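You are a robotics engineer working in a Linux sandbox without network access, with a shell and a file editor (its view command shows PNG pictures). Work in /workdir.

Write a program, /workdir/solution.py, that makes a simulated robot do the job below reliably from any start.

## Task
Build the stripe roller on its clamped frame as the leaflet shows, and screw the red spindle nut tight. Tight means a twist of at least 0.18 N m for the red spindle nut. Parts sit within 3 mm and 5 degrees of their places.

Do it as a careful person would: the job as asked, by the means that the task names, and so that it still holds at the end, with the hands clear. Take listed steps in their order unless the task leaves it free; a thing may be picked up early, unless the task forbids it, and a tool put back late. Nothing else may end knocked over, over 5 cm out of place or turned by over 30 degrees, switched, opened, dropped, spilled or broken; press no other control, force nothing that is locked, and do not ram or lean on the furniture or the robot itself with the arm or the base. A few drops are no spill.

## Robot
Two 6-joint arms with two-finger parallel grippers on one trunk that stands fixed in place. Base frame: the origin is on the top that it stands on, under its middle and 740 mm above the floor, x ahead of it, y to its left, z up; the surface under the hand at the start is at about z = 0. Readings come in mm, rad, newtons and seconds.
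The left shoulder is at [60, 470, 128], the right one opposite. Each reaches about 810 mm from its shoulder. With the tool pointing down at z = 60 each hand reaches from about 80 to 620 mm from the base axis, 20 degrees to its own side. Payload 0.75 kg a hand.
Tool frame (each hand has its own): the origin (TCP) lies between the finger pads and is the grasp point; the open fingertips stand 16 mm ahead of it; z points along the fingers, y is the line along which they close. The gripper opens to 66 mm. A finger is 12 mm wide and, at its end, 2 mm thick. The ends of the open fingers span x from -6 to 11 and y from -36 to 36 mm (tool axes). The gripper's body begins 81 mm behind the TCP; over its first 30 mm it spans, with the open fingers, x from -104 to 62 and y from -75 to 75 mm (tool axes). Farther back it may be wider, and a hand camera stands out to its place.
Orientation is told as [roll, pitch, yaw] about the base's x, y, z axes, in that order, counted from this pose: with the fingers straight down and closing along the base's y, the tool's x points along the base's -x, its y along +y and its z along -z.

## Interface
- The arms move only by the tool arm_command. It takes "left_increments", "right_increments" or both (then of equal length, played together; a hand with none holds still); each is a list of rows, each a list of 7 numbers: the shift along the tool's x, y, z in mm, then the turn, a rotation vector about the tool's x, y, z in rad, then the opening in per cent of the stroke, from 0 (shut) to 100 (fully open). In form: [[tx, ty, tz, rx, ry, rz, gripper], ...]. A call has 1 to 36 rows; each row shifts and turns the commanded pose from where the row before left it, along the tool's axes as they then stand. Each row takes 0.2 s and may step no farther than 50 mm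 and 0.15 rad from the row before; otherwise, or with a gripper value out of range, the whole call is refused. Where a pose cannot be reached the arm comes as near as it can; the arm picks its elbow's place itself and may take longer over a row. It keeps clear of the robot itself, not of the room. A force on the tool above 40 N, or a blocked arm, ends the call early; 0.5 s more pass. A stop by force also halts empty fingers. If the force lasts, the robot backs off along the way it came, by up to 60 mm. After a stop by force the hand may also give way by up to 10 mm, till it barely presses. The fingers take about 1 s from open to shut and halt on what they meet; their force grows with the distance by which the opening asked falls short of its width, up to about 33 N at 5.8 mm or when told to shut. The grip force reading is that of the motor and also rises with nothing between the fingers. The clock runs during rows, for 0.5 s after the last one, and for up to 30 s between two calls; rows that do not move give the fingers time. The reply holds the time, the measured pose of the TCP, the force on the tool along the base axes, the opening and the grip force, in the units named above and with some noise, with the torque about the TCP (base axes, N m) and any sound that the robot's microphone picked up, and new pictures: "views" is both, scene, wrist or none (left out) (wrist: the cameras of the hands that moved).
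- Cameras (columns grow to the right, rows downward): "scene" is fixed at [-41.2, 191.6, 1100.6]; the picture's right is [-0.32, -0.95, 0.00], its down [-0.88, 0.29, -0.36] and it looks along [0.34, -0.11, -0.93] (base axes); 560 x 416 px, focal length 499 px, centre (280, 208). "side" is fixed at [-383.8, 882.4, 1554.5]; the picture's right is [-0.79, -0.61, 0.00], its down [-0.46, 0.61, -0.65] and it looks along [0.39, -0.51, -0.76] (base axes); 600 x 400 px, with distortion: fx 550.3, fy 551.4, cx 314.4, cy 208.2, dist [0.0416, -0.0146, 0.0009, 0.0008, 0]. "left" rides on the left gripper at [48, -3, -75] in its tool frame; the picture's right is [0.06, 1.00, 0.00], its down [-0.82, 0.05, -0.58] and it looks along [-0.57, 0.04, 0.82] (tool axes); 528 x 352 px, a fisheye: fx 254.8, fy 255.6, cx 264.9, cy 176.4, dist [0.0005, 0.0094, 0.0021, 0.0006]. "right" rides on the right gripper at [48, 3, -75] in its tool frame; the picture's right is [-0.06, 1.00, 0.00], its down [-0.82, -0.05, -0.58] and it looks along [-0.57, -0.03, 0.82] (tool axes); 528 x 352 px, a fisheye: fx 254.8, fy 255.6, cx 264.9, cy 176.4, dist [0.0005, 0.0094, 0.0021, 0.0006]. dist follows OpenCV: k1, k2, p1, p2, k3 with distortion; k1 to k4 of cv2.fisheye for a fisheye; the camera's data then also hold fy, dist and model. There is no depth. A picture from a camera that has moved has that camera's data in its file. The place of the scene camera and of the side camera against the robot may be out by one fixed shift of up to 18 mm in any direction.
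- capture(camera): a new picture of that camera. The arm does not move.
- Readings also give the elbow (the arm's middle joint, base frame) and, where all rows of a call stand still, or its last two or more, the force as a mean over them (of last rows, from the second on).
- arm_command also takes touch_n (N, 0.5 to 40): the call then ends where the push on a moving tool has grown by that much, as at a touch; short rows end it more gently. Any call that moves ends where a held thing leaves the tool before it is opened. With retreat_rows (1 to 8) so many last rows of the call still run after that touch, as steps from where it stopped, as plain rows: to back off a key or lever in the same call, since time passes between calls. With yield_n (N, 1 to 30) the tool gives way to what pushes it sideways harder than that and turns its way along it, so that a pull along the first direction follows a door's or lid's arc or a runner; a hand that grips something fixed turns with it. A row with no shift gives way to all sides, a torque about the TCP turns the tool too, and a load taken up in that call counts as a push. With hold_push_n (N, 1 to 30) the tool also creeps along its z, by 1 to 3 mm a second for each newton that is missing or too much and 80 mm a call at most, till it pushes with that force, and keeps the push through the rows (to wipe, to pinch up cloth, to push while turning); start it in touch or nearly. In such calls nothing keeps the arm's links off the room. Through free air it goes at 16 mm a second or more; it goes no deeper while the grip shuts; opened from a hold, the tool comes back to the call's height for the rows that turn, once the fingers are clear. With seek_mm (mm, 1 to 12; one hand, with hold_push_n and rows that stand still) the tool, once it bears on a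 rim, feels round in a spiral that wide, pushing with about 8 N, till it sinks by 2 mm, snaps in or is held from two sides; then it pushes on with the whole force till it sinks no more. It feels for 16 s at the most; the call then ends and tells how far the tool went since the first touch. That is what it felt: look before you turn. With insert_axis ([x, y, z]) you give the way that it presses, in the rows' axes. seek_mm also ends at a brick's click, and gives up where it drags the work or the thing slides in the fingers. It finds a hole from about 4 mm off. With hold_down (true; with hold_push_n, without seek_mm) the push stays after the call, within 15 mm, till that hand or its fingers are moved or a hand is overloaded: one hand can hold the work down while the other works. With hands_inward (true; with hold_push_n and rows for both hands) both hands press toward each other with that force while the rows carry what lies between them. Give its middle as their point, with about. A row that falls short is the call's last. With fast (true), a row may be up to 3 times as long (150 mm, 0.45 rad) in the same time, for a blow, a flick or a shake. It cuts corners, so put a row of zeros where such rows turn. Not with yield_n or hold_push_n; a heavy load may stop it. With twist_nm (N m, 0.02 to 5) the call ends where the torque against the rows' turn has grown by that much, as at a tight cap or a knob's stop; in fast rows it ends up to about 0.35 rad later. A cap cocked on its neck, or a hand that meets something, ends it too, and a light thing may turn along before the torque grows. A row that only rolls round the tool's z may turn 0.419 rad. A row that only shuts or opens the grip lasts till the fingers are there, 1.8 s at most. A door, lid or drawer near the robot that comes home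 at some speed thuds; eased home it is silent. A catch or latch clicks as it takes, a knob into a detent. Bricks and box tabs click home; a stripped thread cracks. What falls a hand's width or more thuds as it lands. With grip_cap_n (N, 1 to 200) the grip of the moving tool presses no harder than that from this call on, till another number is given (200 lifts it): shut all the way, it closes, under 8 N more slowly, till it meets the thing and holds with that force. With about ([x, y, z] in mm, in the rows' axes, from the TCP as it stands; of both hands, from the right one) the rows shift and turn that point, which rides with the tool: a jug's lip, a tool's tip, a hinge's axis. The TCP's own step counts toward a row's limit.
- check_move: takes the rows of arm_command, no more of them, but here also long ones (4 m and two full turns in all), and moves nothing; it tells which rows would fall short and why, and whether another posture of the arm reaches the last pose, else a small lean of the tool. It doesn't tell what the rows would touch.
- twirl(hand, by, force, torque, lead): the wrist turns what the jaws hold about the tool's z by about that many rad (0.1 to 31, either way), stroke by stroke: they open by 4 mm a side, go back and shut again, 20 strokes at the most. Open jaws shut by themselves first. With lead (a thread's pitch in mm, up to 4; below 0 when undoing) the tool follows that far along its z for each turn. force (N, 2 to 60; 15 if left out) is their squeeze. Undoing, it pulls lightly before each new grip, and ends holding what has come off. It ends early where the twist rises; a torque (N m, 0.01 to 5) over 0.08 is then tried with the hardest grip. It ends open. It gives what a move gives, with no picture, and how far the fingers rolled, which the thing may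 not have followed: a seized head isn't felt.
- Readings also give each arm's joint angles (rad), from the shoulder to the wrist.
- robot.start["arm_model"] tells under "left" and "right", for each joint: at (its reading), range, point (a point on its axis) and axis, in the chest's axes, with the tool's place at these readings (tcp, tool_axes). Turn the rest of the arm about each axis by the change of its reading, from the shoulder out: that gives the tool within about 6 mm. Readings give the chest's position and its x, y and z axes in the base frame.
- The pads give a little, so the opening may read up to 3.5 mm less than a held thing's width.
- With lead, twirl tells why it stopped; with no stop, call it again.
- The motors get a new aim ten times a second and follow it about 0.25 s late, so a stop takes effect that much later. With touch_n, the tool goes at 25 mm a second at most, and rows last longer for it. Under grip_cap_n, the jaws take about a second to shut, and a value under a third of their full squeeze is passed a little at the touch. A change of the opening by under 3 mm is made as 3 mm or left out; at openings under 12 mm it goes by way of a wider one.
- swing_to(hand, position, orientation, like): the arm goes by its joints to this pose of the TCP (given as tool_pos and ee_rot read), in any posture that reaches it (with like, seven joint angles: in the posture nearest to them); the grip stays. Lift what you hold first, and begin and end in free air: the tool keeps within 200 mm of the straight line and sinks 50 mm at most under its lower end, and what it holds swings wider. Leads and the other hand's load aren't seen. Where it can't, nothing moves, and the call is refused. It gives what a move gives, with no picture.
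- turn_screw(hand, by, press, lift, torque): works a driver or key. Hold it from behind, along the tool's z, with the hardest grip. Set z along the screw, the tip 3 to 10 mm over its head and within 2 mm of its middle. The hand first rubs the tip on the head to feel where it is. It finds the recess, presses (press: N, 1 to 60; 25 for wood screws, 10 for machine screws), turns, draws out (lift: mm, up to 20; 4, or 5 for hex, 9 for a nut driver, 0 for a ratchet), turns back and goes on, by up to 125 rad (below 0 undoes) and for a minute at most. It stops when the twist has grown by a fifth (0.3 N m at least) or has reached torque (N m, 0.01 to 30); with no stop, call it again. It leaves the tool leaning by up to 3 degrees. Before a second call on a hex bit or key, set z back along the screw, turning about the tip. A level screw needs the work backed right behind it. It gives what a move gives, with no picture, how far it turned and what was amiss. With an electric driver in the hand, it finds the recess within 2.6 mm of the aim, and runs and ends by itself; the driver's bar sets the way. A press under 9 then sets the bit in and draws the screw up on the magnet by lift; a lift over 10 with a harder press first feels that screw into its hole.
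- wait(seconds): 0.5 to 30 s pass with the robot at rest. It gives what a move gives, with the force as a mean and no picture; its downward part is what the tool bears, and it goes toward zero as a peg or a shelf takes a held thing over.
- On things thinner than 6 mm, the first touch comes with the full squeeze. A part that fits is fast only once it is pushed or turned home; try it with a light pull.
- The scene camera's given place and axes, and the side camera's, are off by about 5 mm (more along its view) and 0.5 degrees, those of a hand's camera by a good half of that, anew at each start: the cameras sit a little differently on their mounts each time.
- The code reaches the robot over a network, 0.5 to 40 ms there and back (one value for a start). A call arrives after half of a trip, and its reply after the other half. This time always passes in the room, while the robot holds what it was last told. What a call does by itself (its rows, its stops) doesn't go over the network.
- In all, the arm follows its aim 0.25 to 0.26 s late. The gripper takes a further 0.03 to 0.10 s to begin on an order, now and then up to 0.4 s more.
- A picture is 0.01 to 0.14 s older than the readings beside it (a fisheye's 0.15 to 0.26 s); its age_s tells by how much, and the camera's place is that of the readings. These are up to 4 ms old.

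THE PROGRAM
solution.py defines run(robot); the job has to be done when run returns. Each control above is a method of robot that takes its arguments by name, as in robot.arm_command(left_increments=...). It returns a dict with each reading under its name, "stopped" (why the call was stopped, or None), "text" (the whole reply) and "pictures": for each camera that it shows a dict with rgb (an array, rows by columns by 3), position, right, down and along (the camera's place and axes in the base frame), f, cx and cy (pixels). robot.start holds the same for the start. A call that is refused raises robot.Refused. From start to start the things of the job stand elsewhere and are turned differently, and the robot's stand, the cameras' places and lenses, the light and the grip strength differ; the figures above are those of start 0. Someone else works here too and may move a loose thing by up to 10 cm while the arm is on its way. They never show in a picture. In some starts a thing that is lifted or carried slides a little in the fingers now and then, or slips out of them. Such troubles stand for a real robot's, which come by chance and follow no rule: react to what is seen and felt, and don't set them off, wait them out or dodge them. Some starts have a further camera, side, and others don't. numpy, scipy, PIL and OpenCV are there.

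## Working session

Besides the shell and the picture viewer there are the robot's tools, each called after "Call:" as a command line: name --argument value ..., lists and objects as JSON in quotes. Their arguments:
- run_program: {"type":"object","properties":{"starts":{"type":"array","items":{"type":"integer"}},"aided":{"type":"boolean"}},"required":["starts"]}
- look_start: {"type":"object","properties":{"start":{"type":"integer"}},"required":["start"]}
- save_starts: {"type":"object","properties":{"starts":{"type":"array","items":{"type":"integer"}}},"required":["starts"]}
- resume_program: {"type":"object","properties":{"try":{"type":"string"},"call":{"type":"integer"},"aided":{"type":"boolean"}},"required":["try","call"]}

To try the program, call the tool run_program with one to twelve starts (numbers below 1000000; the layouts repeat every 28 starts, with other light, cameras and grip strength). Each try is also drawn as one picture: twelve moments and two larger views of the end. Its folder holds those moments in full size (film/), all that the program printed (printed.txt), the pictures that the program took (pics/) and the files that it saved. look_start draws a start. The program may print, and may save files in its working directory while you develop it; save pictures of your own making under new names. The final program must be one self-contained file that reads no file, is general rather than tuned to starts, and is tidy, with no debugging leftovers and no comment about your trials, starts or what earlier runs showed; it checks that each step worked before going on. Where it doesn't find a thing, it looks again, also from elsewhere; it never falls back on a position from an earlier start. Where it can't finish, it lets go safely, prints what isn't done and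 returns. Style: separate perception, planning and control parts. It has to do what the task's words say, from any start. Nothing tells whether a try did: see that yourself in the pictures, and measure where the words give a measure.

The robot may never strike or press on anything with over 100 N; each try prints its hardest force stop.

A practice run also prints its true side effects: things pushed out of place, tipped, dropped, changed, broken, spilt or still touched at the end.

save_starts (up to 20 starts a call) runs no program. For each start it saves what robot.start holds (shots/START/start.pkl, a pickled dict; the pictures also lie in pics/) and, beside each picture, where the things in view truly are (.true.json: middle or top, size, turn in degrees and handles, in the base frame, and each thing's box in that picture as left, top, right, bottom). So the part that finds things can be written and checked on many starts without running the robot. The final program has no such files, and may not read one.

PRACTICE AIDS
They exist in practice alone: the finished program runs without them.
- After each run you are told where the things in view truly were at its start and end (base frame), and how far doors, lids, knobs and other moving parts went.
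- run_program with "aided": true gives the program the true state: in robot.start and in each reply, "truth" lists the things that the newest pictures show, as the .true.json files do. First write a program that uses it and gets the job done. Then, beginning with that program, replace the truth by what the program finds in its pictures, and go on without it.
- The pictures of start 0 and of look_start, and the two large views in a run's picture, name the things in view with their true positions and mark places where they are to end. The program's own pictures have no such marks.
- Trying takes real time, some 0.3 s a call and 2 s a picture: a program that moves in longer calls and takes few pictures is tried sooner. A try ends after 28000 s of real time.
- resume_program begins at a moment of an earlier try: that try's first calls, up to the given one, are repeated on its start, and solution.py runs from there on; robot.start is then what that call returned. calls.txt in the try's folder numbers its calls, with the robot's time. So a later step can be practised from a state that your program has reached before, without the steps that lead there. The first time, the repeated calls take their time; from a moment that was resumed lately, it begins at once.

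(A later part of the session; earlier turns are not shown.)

View /workdir/tmp/sheet0.png

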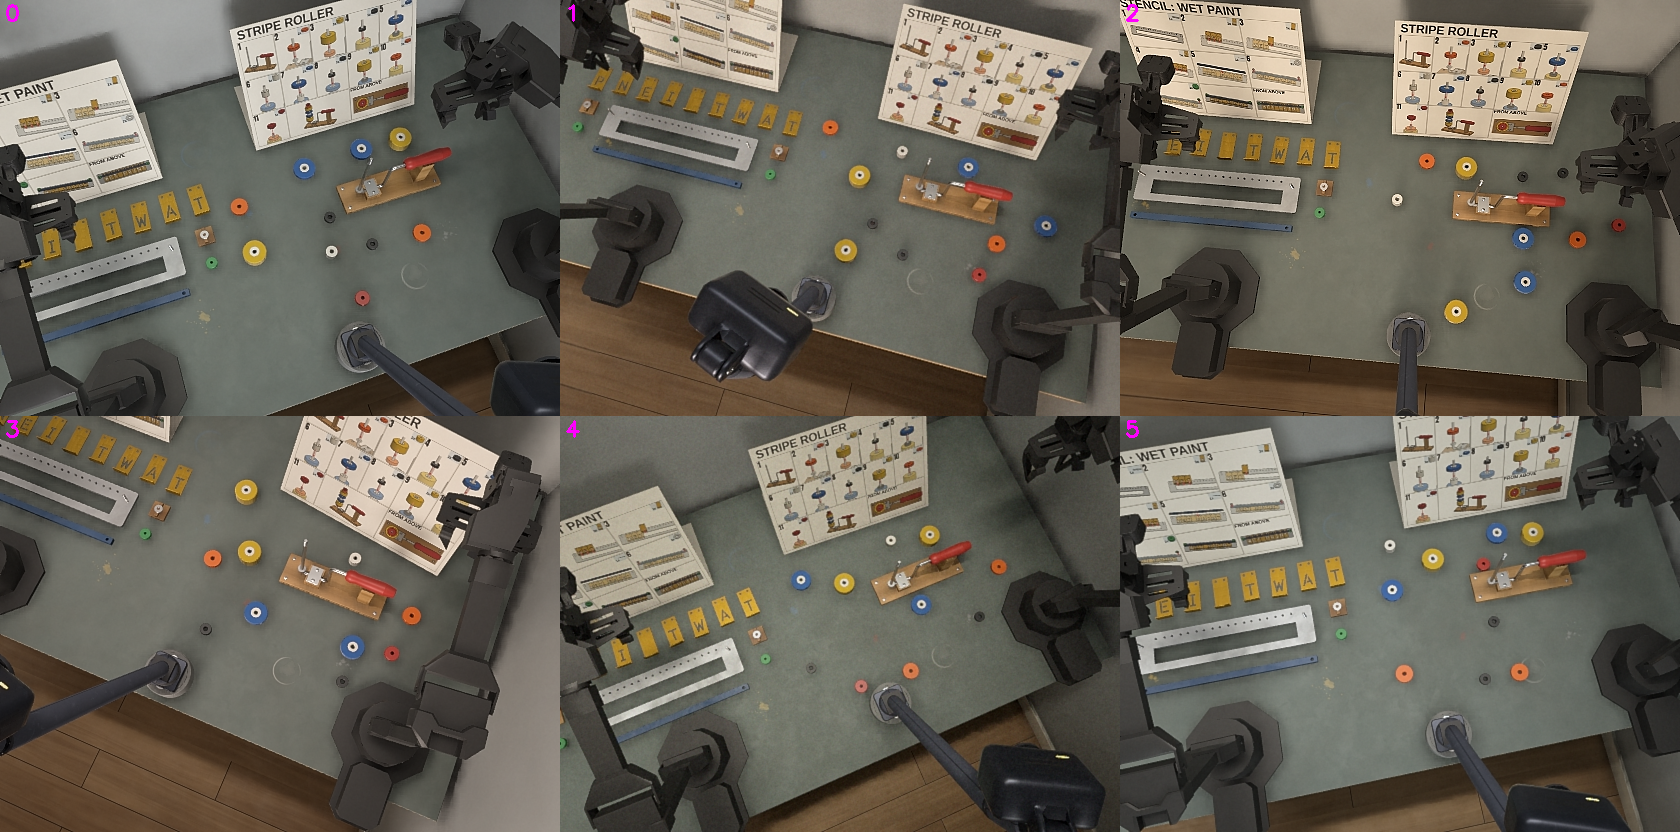

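View /workdir/tmp/sheet1.png

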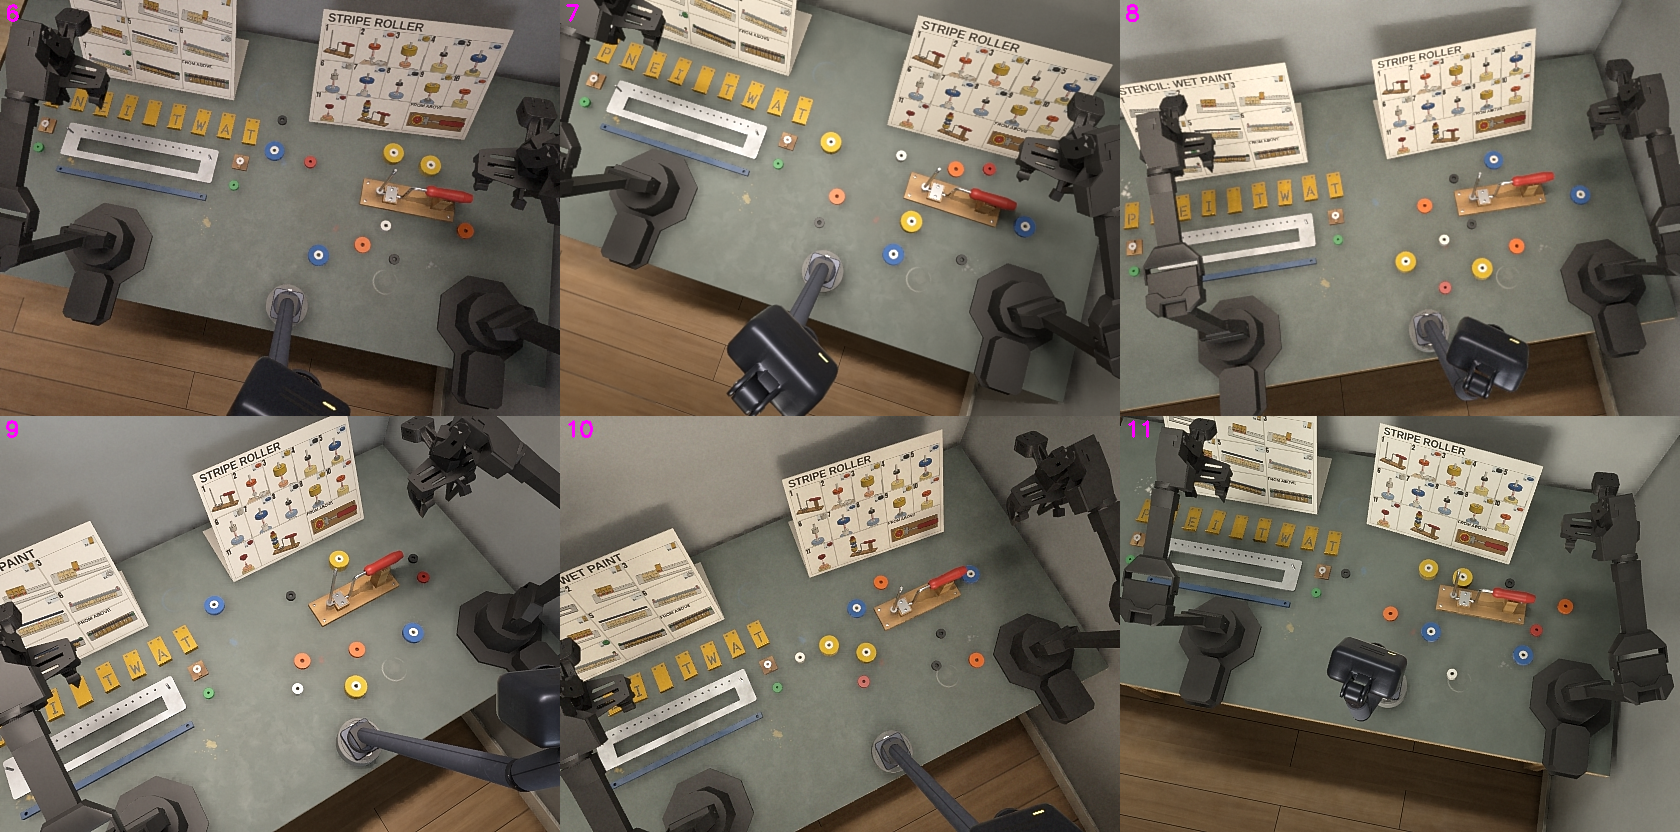

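View /workdir/tmp/sheet2.png

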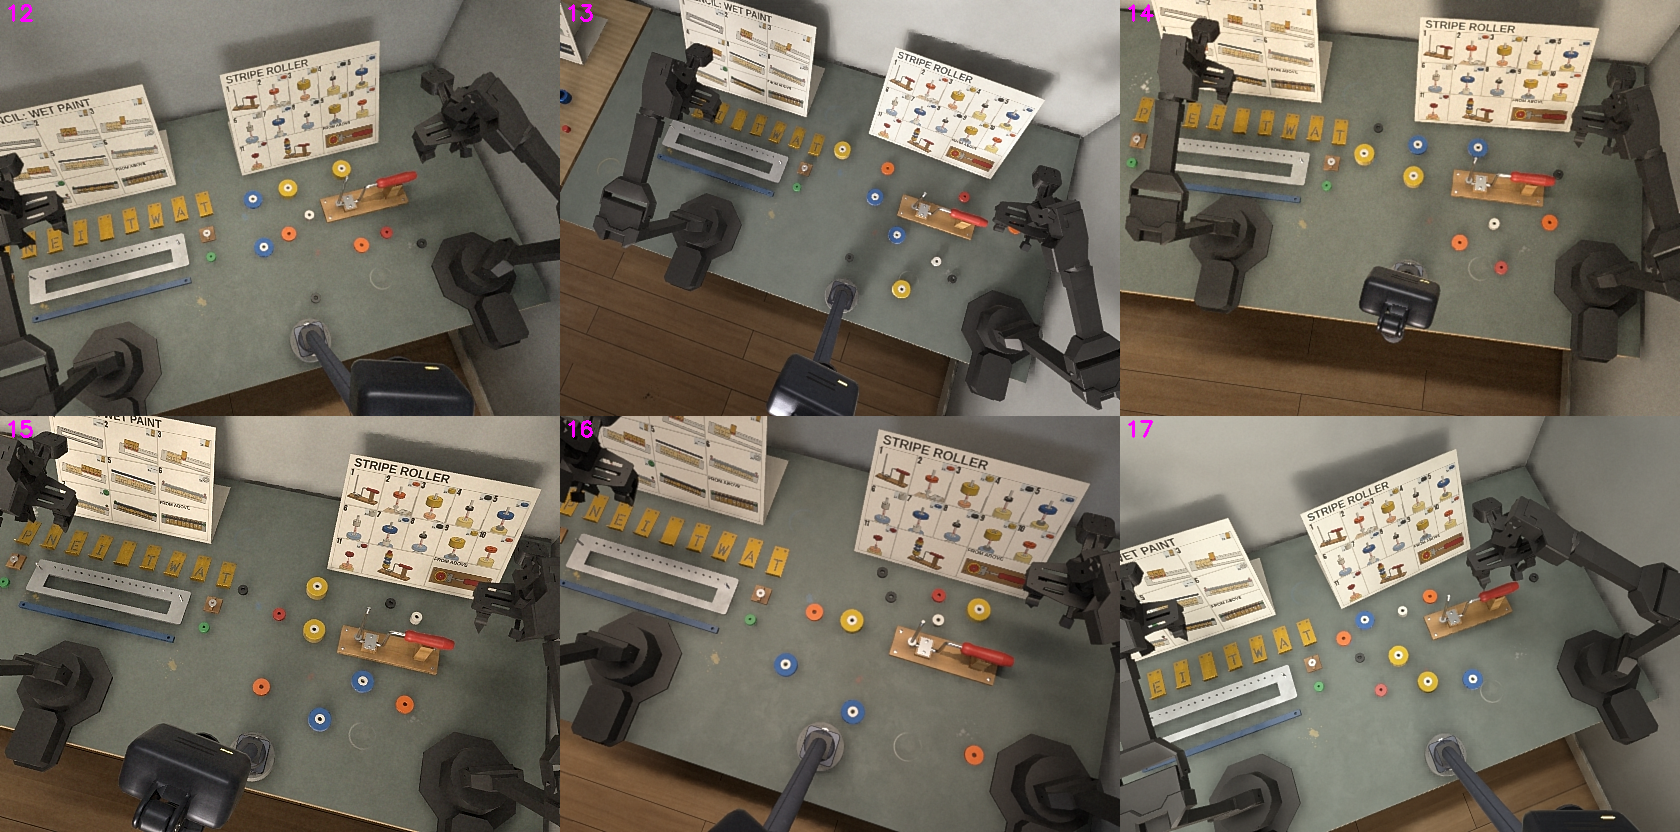

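View /workdir/tmp/sheet3.png

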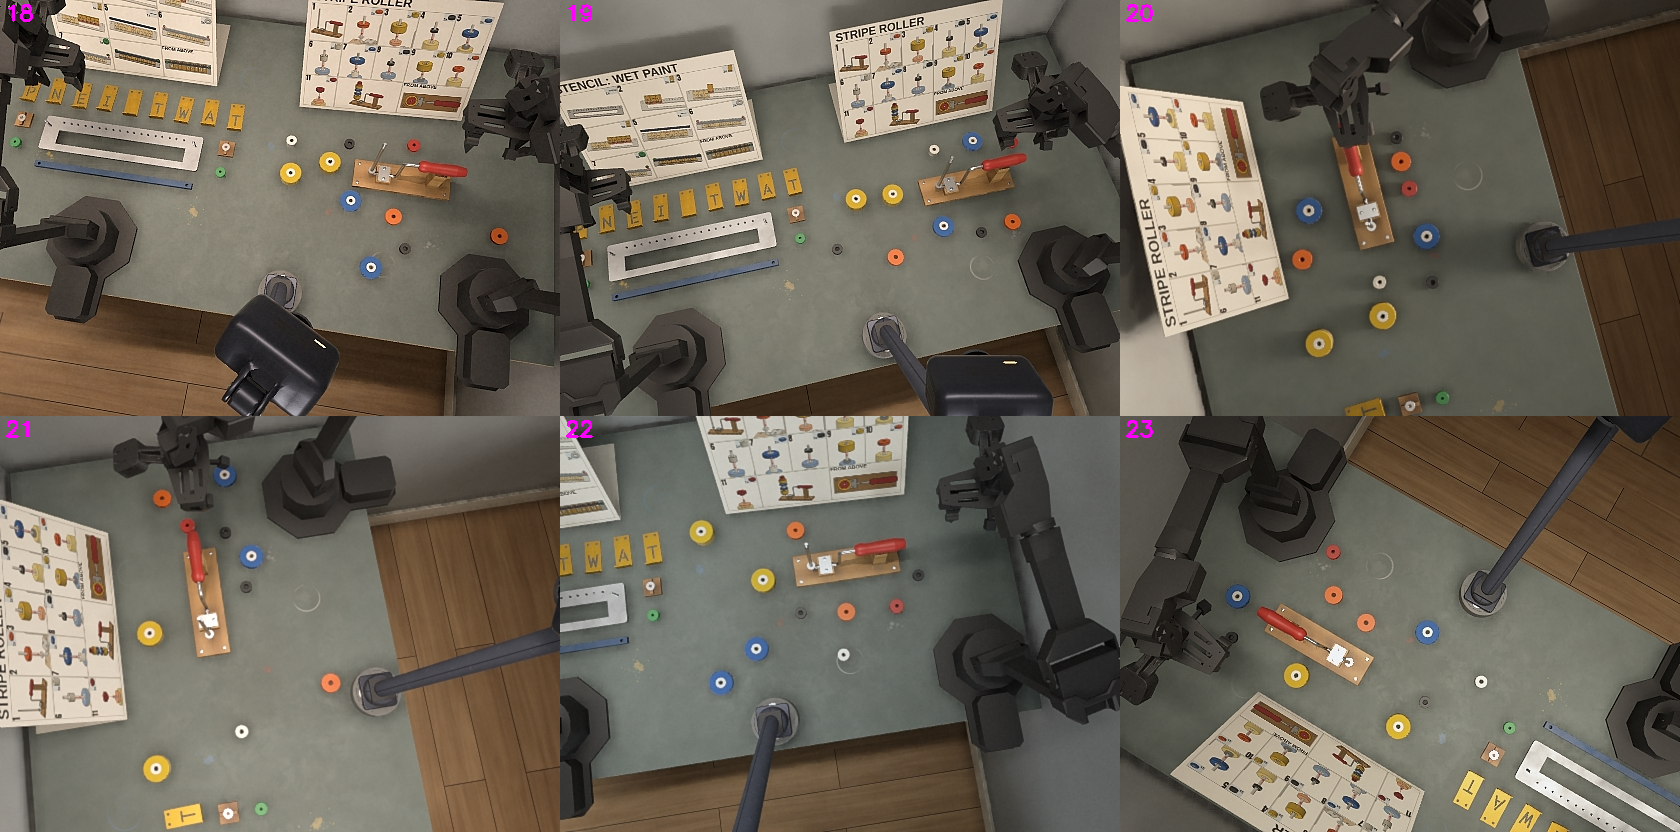

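View /workdir/tmp/sheet4.png

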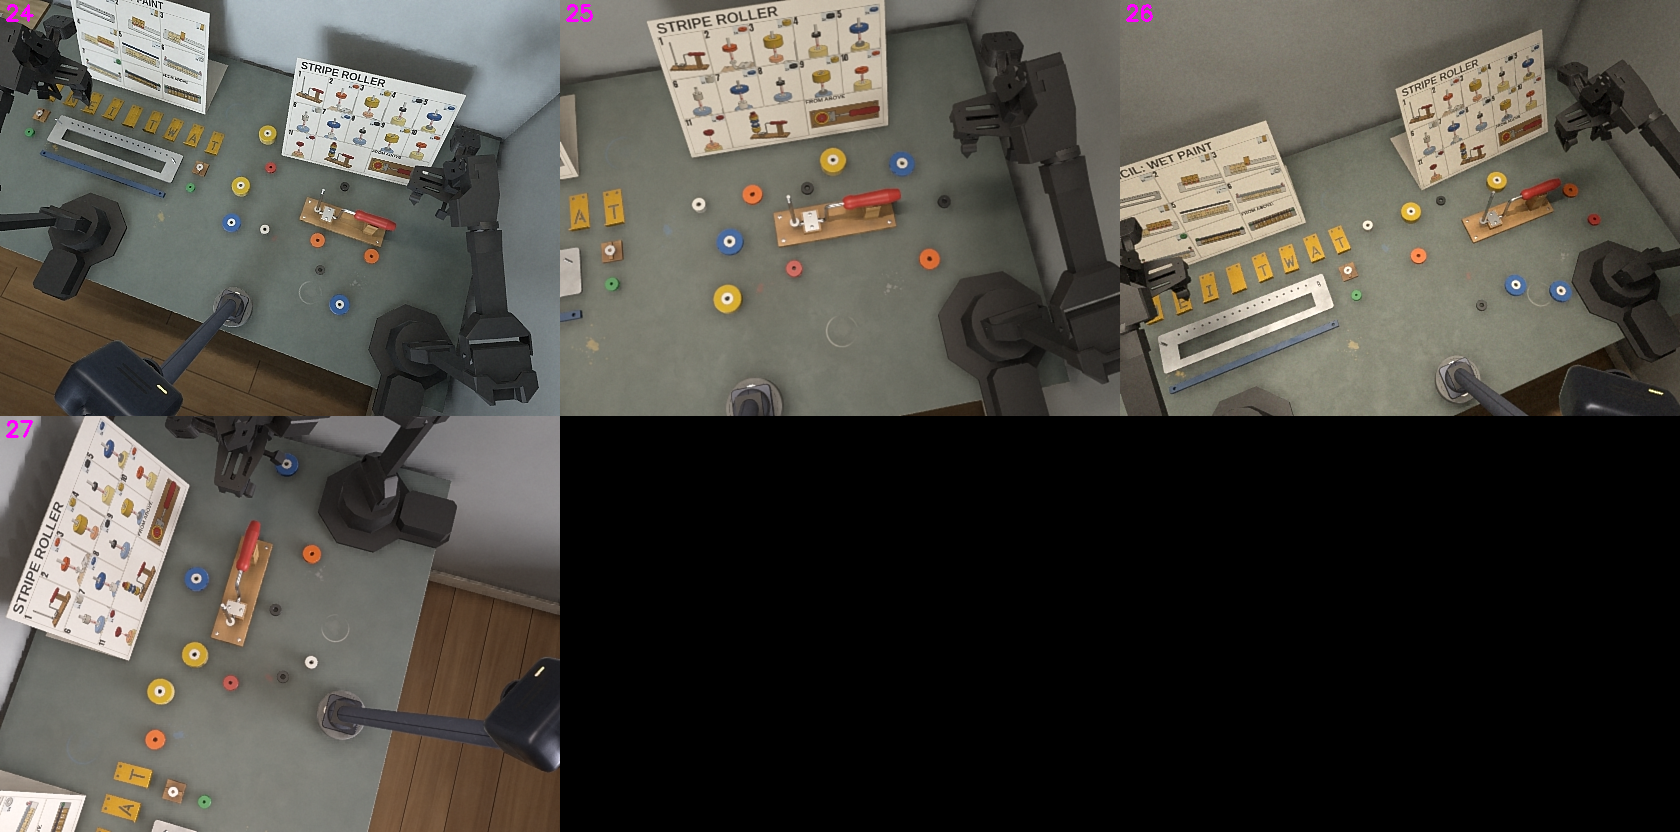

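Call:
look_start --start 25

```text
t: 0.0
left_tool_pos: [301.2, 469.5, 341.7]
left_ee_rot: [0.002, 0.012, 0.0]
left_ft_force: [-0.3, 0.3, 0.1]
left_wrist_torque: [0.02, 0.0, -0.01]
left_opening: 66.0
left_finger_force: 0.0
left_joint angles: [0.003, -0.314, 0.0, 1.51, -0.002, 1.958, 0.002]
left_elbow: [23.9, 469.8, 431.9]
right_tool_pos: [300.3, -434.9, 346.3]
right_ee_rot: [-0.004, 0.01, 0.0]
right_ft_force: [-0.6, 1.2, -0.2]
right_wrist_torque: [0.02, -0.01, 0.0]
right_opening: 66.0
right_finger_force: 0.0
right_joint angles: [0.148, -0.302, 0.0, 1.484, -0.002, 1.972, 0.147]
right_elbow: [28.1, -474.9, 431.9]
chest position: [0.0, -0.0, 128.0]
chest axes: [[1.0, 0.0, 0.0], [0.0, 1.0, 0.0], [0.0, 0.0, 1.0]]
pictures: runs/003_start25/pics/000_scene.png, runs/003_start25/pics/000_right.png, runs/003_start25/pics/000_left.png, runs/003_start25/pics/000_side.png
```

View /workdir/runs/003_start25/pics/000_scene.png

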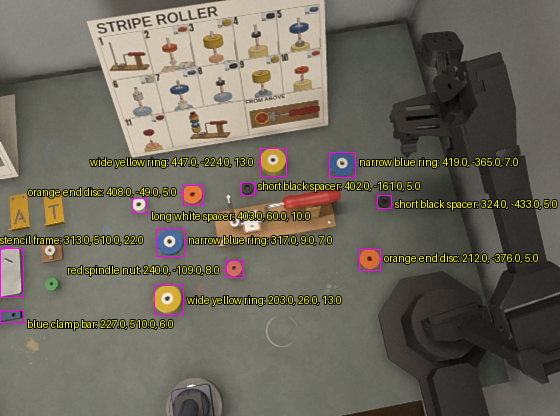

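```bash
cd /workdir && python3 -c "
import pickle, numpy as np, cv2
from PIL import Image
s=pickle.load(open('shots/25/start.pkl','rb'))
im=Image.fromarray(s['pictures']['scene']['rgb'])
im.crop((80,0,400,330)).resize((1280,1320),Image.LANCZOS).save('tmp/a.png')
s=pickle.load(open('shots/0/start.pkl','rb'))
im=Image.fromarray(s['pictures']['side']['rgb'])
im.crop((180,60,560,340)).resize((1520,1120),Image.LANCZOS).save('tmp/b.png')
"; ls runs
```

```text
003_start25
```

View /workdir/tmp/a.png

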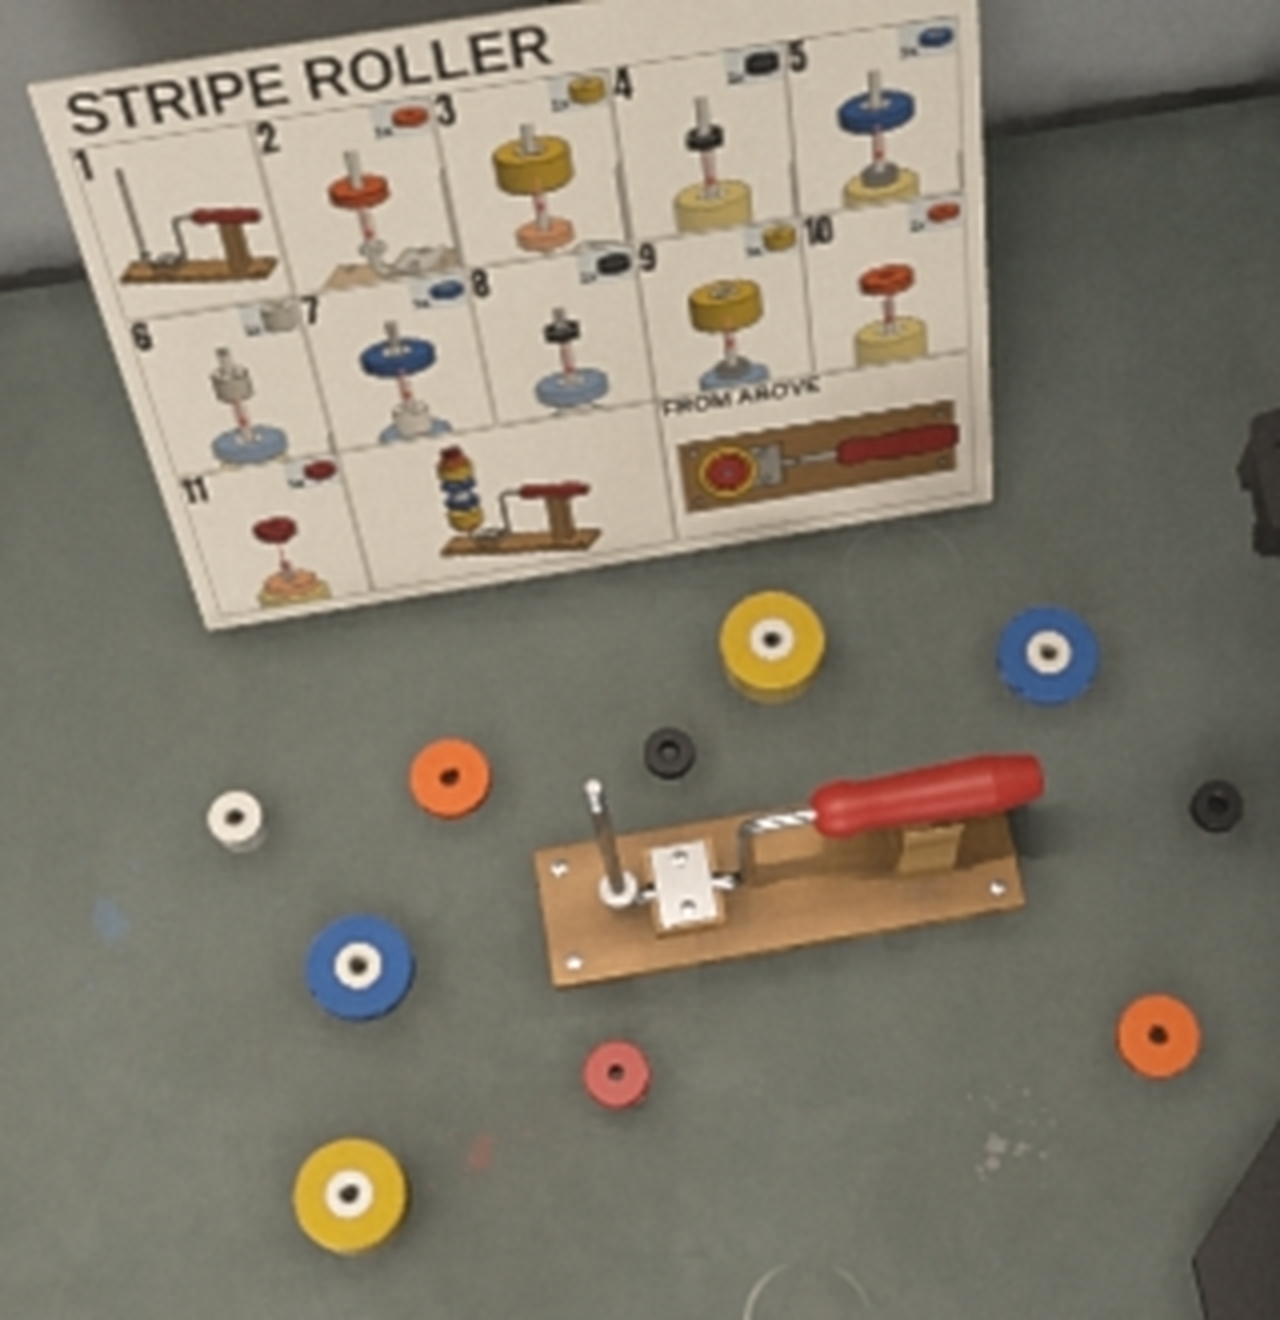

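View /workdir/tmp/b.png

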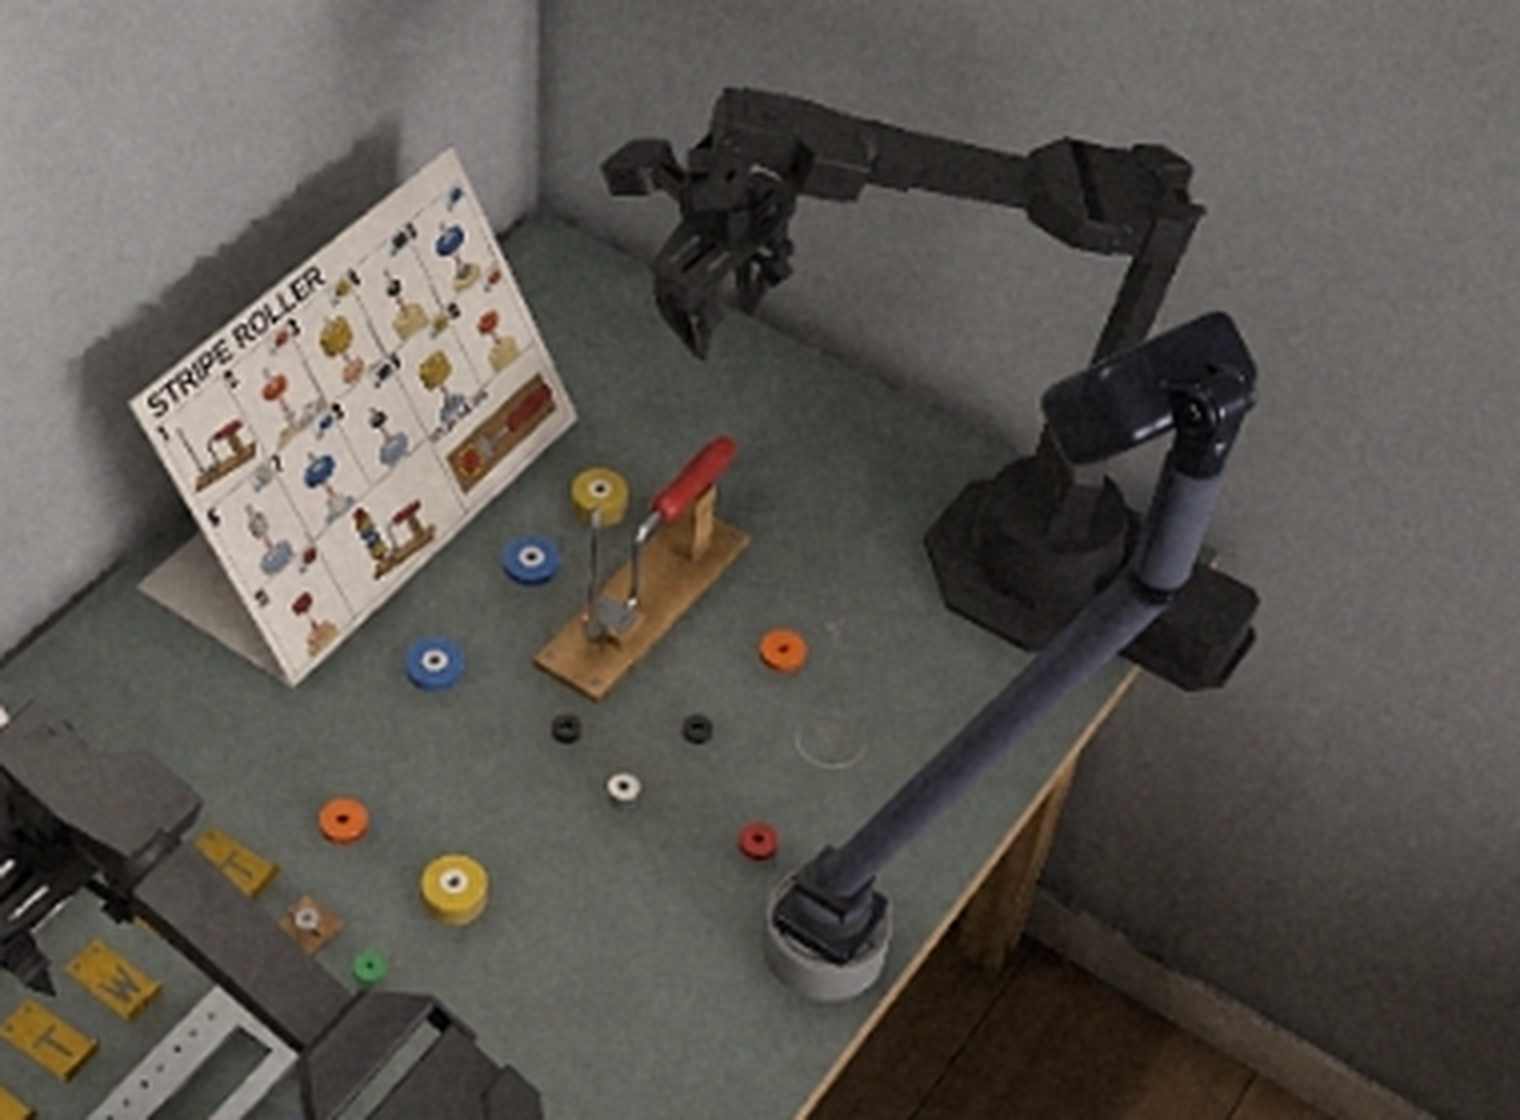

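```bash
mkdir -p /workdir/dev && cd /workdir && cat > dev/explib.py <<'EOF'
import numpy as np, pickle, time, os, sys
from scipy.spatial.transform import Rotation as Rot
R0=np.diag([-1.,1.,-1.])
LOG=[]
def rot_of(rpy): return Rot.from_euler('xyz',rpy).as_matrix()@R0
def rpy_of(R): return Rot.from_matrix(R@R0).as_euler('xyz')
def tool_R(yaw,tilt=0.,roll=0.):
    return Rot.from_euler('z',yaw).as_matrix()@Rot.from_euler('y',-tilt).as_matrix()@R0@Rot.from_euler('z',roll).as_matrix()
class X:
    def __init__(s,robot):
        s.r=robot; s.last=robot.start; s.grip={'left':100,'right':100}
        s.cmd={h:s.pose(h) for h in('left','right')}
        LOG.append(('start',{},robot.start))
    def pose(s,h): return np.array(s.last[h+'_tool_pos'],float),rot_of(s.last[h+'_ee_rot'])
    def call(s,name,tag='',**kw):
        t=time.time()
        r=getattr(s.r,name)(**kw)
        if 'right_tool_pos' in r: s.last=r
        LOG.append((name,dict(kw,tag=tag,cmd={h:(p.copy(),R.copy()) for h,(p,R) in s.cmd.items()}),r))
        return r
    def rows(s,h,p,R,step=30,astep=0.12,grip=None,frm=None):
        p0,Ra=frm or s.cmd[h]
        p=np.array(p,float)
        rv=Rot.from_matrix(Ra.T@R).as_rotvec()
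        n=int(max(1,np.ceil(np.linalg.norm(p-p0)/step),np.ceil(np.linalg.norm(rv)/astep)))
        if grip is not None: s.grip[h]=grip
        rows=[];Rc=Ra
        for i in range(n):
            rows.append(list(map(float,Rc.T@(p-p0)/n))+list(map(float,rv/n))+[float(s.grip[h])])
            Rc=Rc@Rot.from_rotvec(rv/n).as_matrix()
        s.cmd[h]=(p,R)
        return rows
    def go(s,h,p,R,step=30,grip=None,still=0,tag='',**kw):
        rows=s.rows(h,p,R,step,grip=grip)
        rows+=[[0.]*6+[float(s.grip[h])]]*still
        while len(rows)>36:
            s.call('arm_command',**{h+'_increments':rows[:36]}); rows=rows[36:]
        r=s.call('arm_command',tag=tag,**{h+'_increments':rows},**kw)
        s.show(h,tag); return r
    def show(s,h,tag=''):
        p,R=s.pose(h); pc,Rc=s.cmd[h]
        print(f"{len(LOG)-1:3d} t={s.last['t']:.1f} {h} {tag} pos",p.round(1),'err',(p-pc).round(1),'rerr',np.degrees(Rot.from_matrix(R@Rc.T).as_rotvec()).round(2),'F',s.last[h+'_ft_force'],'T',s.last[h+'_wrist_torque'],'op',s.last[h+'_opening'],s.last[h+'_finger_force'],s.last['stopped'])
def save():
    pickle.dump(LOG,open('log.pkl','wb'))
EOF
cat > dev/e1.py <<'EOF'
def run(robot):
    x=X(robot); h='right'
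    print(os.getcwd(), os.listdir('.'), [a for a in dir(robot) if not a.startswith('_')])
    try:
        r=x.go(h,*x.cmd[h],tag='still'); print(r['text']); print(r.keys())
        x.go(h,*x.cmd[h],tag='still')
        R=tool_R(np.radians(50))
        x.go(h,[300,-200,300],R,views='wrist')
        x.go(h,*x.cmd[h],tag='still')
        x.go(h,*x.cmd[h],tag='still')
        r=x.call('wait',seconds=1.0); x.show(h,'wait'); print(r['text'])
        x.go(h,[330,-110,270],R,views='wrist')
        x.go(h,[330,-110,240],R,views='wrist',still=2)
        for d in ([1,0,0],[1,0,0],[1,0,0],[1,0,0],[1,0,0],[-1,0,0],[-1,0,0],[-1,0,0],[-1,0,0],[-1,0,0],[0,1,0],[0,1,0],[0,1,0],[0,1,0],[0,-2,0],[0,-2,0],[0,-2,0],[0,0,1],[0,0,1],[0,0,1],[0,0,-2],[0,0,-2],[0,0,-2]):
            x.go(h,x.cmd[h][0]+d,R,tag=str(d))
        r=x.call('capture',camera='right'); print(r['text'], r.keys())
        x.go(h,[345,-85,225],R,views='both',still=2)
        x.go(h,[290,-150,225],R,views='wrist',still=2)
        x.go(h,[290,-150,260],R,still=0)
        # left hand as a watcher
        RL=tool_R(np.radians(-66),np.radians(35))
        x.go('left',[280,200,300],RL,views='wrist')
        x.go('left',[300,-20,220],RL,views='both',still=2)
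        x.go('left',[305,-45,200],RL,views='wrist',still=2)
        x.go('left',[280,200,300],RL)
        r=x.call('check_move',right_increments=x.rows(h,[480,100,30],R)[:36]); print(r)
    finally:
        save()
EOF
cat dev/explib.py dev/e1.py > solution.py
```

```text
(no output)
```

Call:
run_program --starts '[0]' --aided true

```text
start 0: the program ran to its end; ended at 39 s after 40 calls; force stops 0; side effects: none; picture: runs/004_start0/film.png
truly, at the start (base frame, mm): orange end disc middle [384.0, 147.0, 5.0], turned 12.0 degrees; wide yellow ring middle [428.0, -276.0, 13.0], turned -86.0 degrees; short black spacer middle [202.0, -114.0, 5.0], turned -140.0 degrees; narrow blue ring middle [428.0, -29.0, 7.0], turned -15.0 degrees; long white spacer middle [212.0, -18.0, 10.0], turned 162.0 degrees; narrow blue ring middle [434.0, -179.0, 7.0], turned -40.0 degrees; short black spacer middle [293.0, -45.0, 5.0], turned 87.0 degrees; wide yellow ring middle [264.0, 147.0, 13.0], turned 6.0 degrees; orange end disc middle [192.0, -232.0, 5.0], turned -55.0 degrees; red spindle nut middle [94.0, -46.0, 8.0], turned -84.0 degrees; stencil frame middle [313.0, 510.0, 22.0], turned -90.0 degrees; blue clamp bar middle [227.0, 510.0, 6.0], turned -90.0 degrees; blank stencil middle [432.0, 510.0, 8.0], turned -89.0 degrees; letter stencil middle [435.0, 441.0, 8.0], turned -88.0 degrees; letter stencil middle [432.0, 372.0, 8.0], turned -92.0 degrees; letter stencil middle [435.0, 579.0, 8.0], turned -92.0 degrees
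truly, at the end (base frame, mm): orange end disc middle [384.0, 147.0, 5.0], turned 12.0 degrees; wide yellow ring middle [428.0, -276.0, 13.0], turned -86.0 degrees; short black spacer middle [202.0, -114.0, 5.0], turned -140.0 degrees; narrow blue ring middle [428.0, -29.0, 7.0], turned -15.0 degrees; long white spacer middle [212.0, -18.0, 10.0], turned 162.0 degrees; narrow blue ring middle [434.0, -179.0, 7.0], turned -40.0 degrees; short black spacer middle [293.0, -45.0, 5.0], turned 87.0 degrees; wide yellow ring middle [264.0, 147.0, 13.0], turned 6.0 degrees; orange end disc middle [192.0, -232.0, 5.0], turned -55.0 degrees; red spindle nut middle [94.0, -46.0, 8.0], turned -84.0 degrees; steel washer middle [340.0, 242.0, 17.0], turned 90.0 degrees; green thumb nut middle [273.0, 244.0, 8.0], turned 90.0 degrees; washer rest middle [340.0, 242.0, 8.0], turned -90.0 degrees; letter stencil middle [432.0, 234.0, 8.0], turned -88.0 degrees; letter stencil middle [435.0, 303.0, 8.0], turned -89.0 degrees; stripe roller leaflet middle [609.0, -145.0, 133.0], turned -90.0 degrees
ar posture reaches the last pose from here)', 'right hand would fall short': 'row 8, 9, 10, 11, 12, 13 (row 8: the arm is stretched; short by 21.0 mm and 0.0 rad; no clear posture reaches the last pose from here)', 'truth': [{'name': 'orange end disc', 'centre': [384.0, 147.0, 5.0], 'size': [40.0, 40.0, 10.0], 'yaw': 12.0, 'tilt': 0, 'foot_top_z': [0.0, 10.0]}, {'name': 'wide yellow ring', 'centre': [428.0, -276.0, 13.0], 'size': [53.0, 53.0, 26.0], 'yaw': -86.0, 'tilt': 0, 'foot_top_z': [0.0, 26.0]}, {'name': 'short black spacer', 'centre': [202.0, -114.0, 5.0], 'size': [26.0, 26.0, 10.0], 'yaw': -140.0, 'tilt': 0, 'foot_top_z': [0.0, 10.0]}, {'name': 'narrow blue ring', 'centre': [428.0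, -29.0, 7.0], 'size': [53.0, 53.0, 13.0], 'yaw': -15.0, 'tilt': 0, 'foot_top_z': [0.0, 13.0]}, {'name': 'long white spacer', 'centre': [212.0, -18.0, 10.0], 'size': [26.0, 26.0, 20.0], 'yaw': 162.0, 'tilt': 0, 'foot_top_z': [0.0, 20.0]}, {'name': 'narrow blue ring', 'centre': [434.0, -179.0, 7.0], 'size': [53.0, 53.0, 13.0], 'yaw': -40.0, 'tilt': 0, 'foot_top_z': [0.0, 13.0]}, {'name': 'short black spacer', 'centre': [293.0, -45.0, 5.0], 'size': [26.0, 26.0, 10.0], 'yaw': 87.0, 'tilt': 0, 'foot_top_z': [0.0, 10.0]}, {'name': 'wide yellow ring', 'centre': [264.0, 147.0, 13.0], 'size': [53.0, 53.0, 26.0], 'yaw': 6.0, 'tilt': 0, 'foot_top_z': [0.0, 26.0]}, {'name': 'orange end disc', 'centre': [192.0, -232.0, 5.0], 'size': [40.0, 40.0, 10.0], 'yaw': -55.0, 'tilt': 0, 'foot_top_z': [0.0, 10.0]}, {'name': 'red spindle nut', 'centre': [94.0, -46.0, 8.0], 'size': [32.0, 32.0, 16.0], 'yaw': -84.0, 'tilt': 0, 'foot_top_z': [0.0, 16.0]}, {'name': 'steel washer', 'centre': [340.0, 242.0, 17.0], 'size': [20.0, 20.0, 2.0], 'yaw': 90.0, 'tilt': 0, 'foot_top_z': [16.0, 18.0]}, {'name': 'green thumb nut', 'centre': [273.0, 244.0, 8.0], 'size': [26.0, 26.0, 16.0], 'yaw': 90.0, 'tilt': 0, 'foot_top_z': [0.0, 16.0]}, {'name': 'washer rest', 'centre': [340.0, 242.0, 8.0], 'size': [40.0, 40.0, 16.0], 'yaw': -90.0, 'tilt': 0, 'foot_top_z': [0.0, 16.0]}, {'name': 'letter stencil', 'centre': [432.0, 234.0, 8.0], 'size': [36.0, 76.0, 16.0], 'yaw': -88.0, 'tilt': 0, 'foot_top_z': [0.0, 16.0]}, {'name': 'letter stencil', 'centre': [435.0, 303.0, 8.0], 'size': [36.0, 76.0, 16.0], 'yaw': -89.0, 'tilt': 0, 'foot_top_z': [0.0, 16.0]}, {'name': 'stripe roller leaflet', 'centre': [609.0, -145.0, 133.0], 'size': [420.0, 193.0, 265.0], 'yaw': -90.0, 'tilt': 0, 'foot_top_z': [0.0, 265.0]}], 'pictures': {}}
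```

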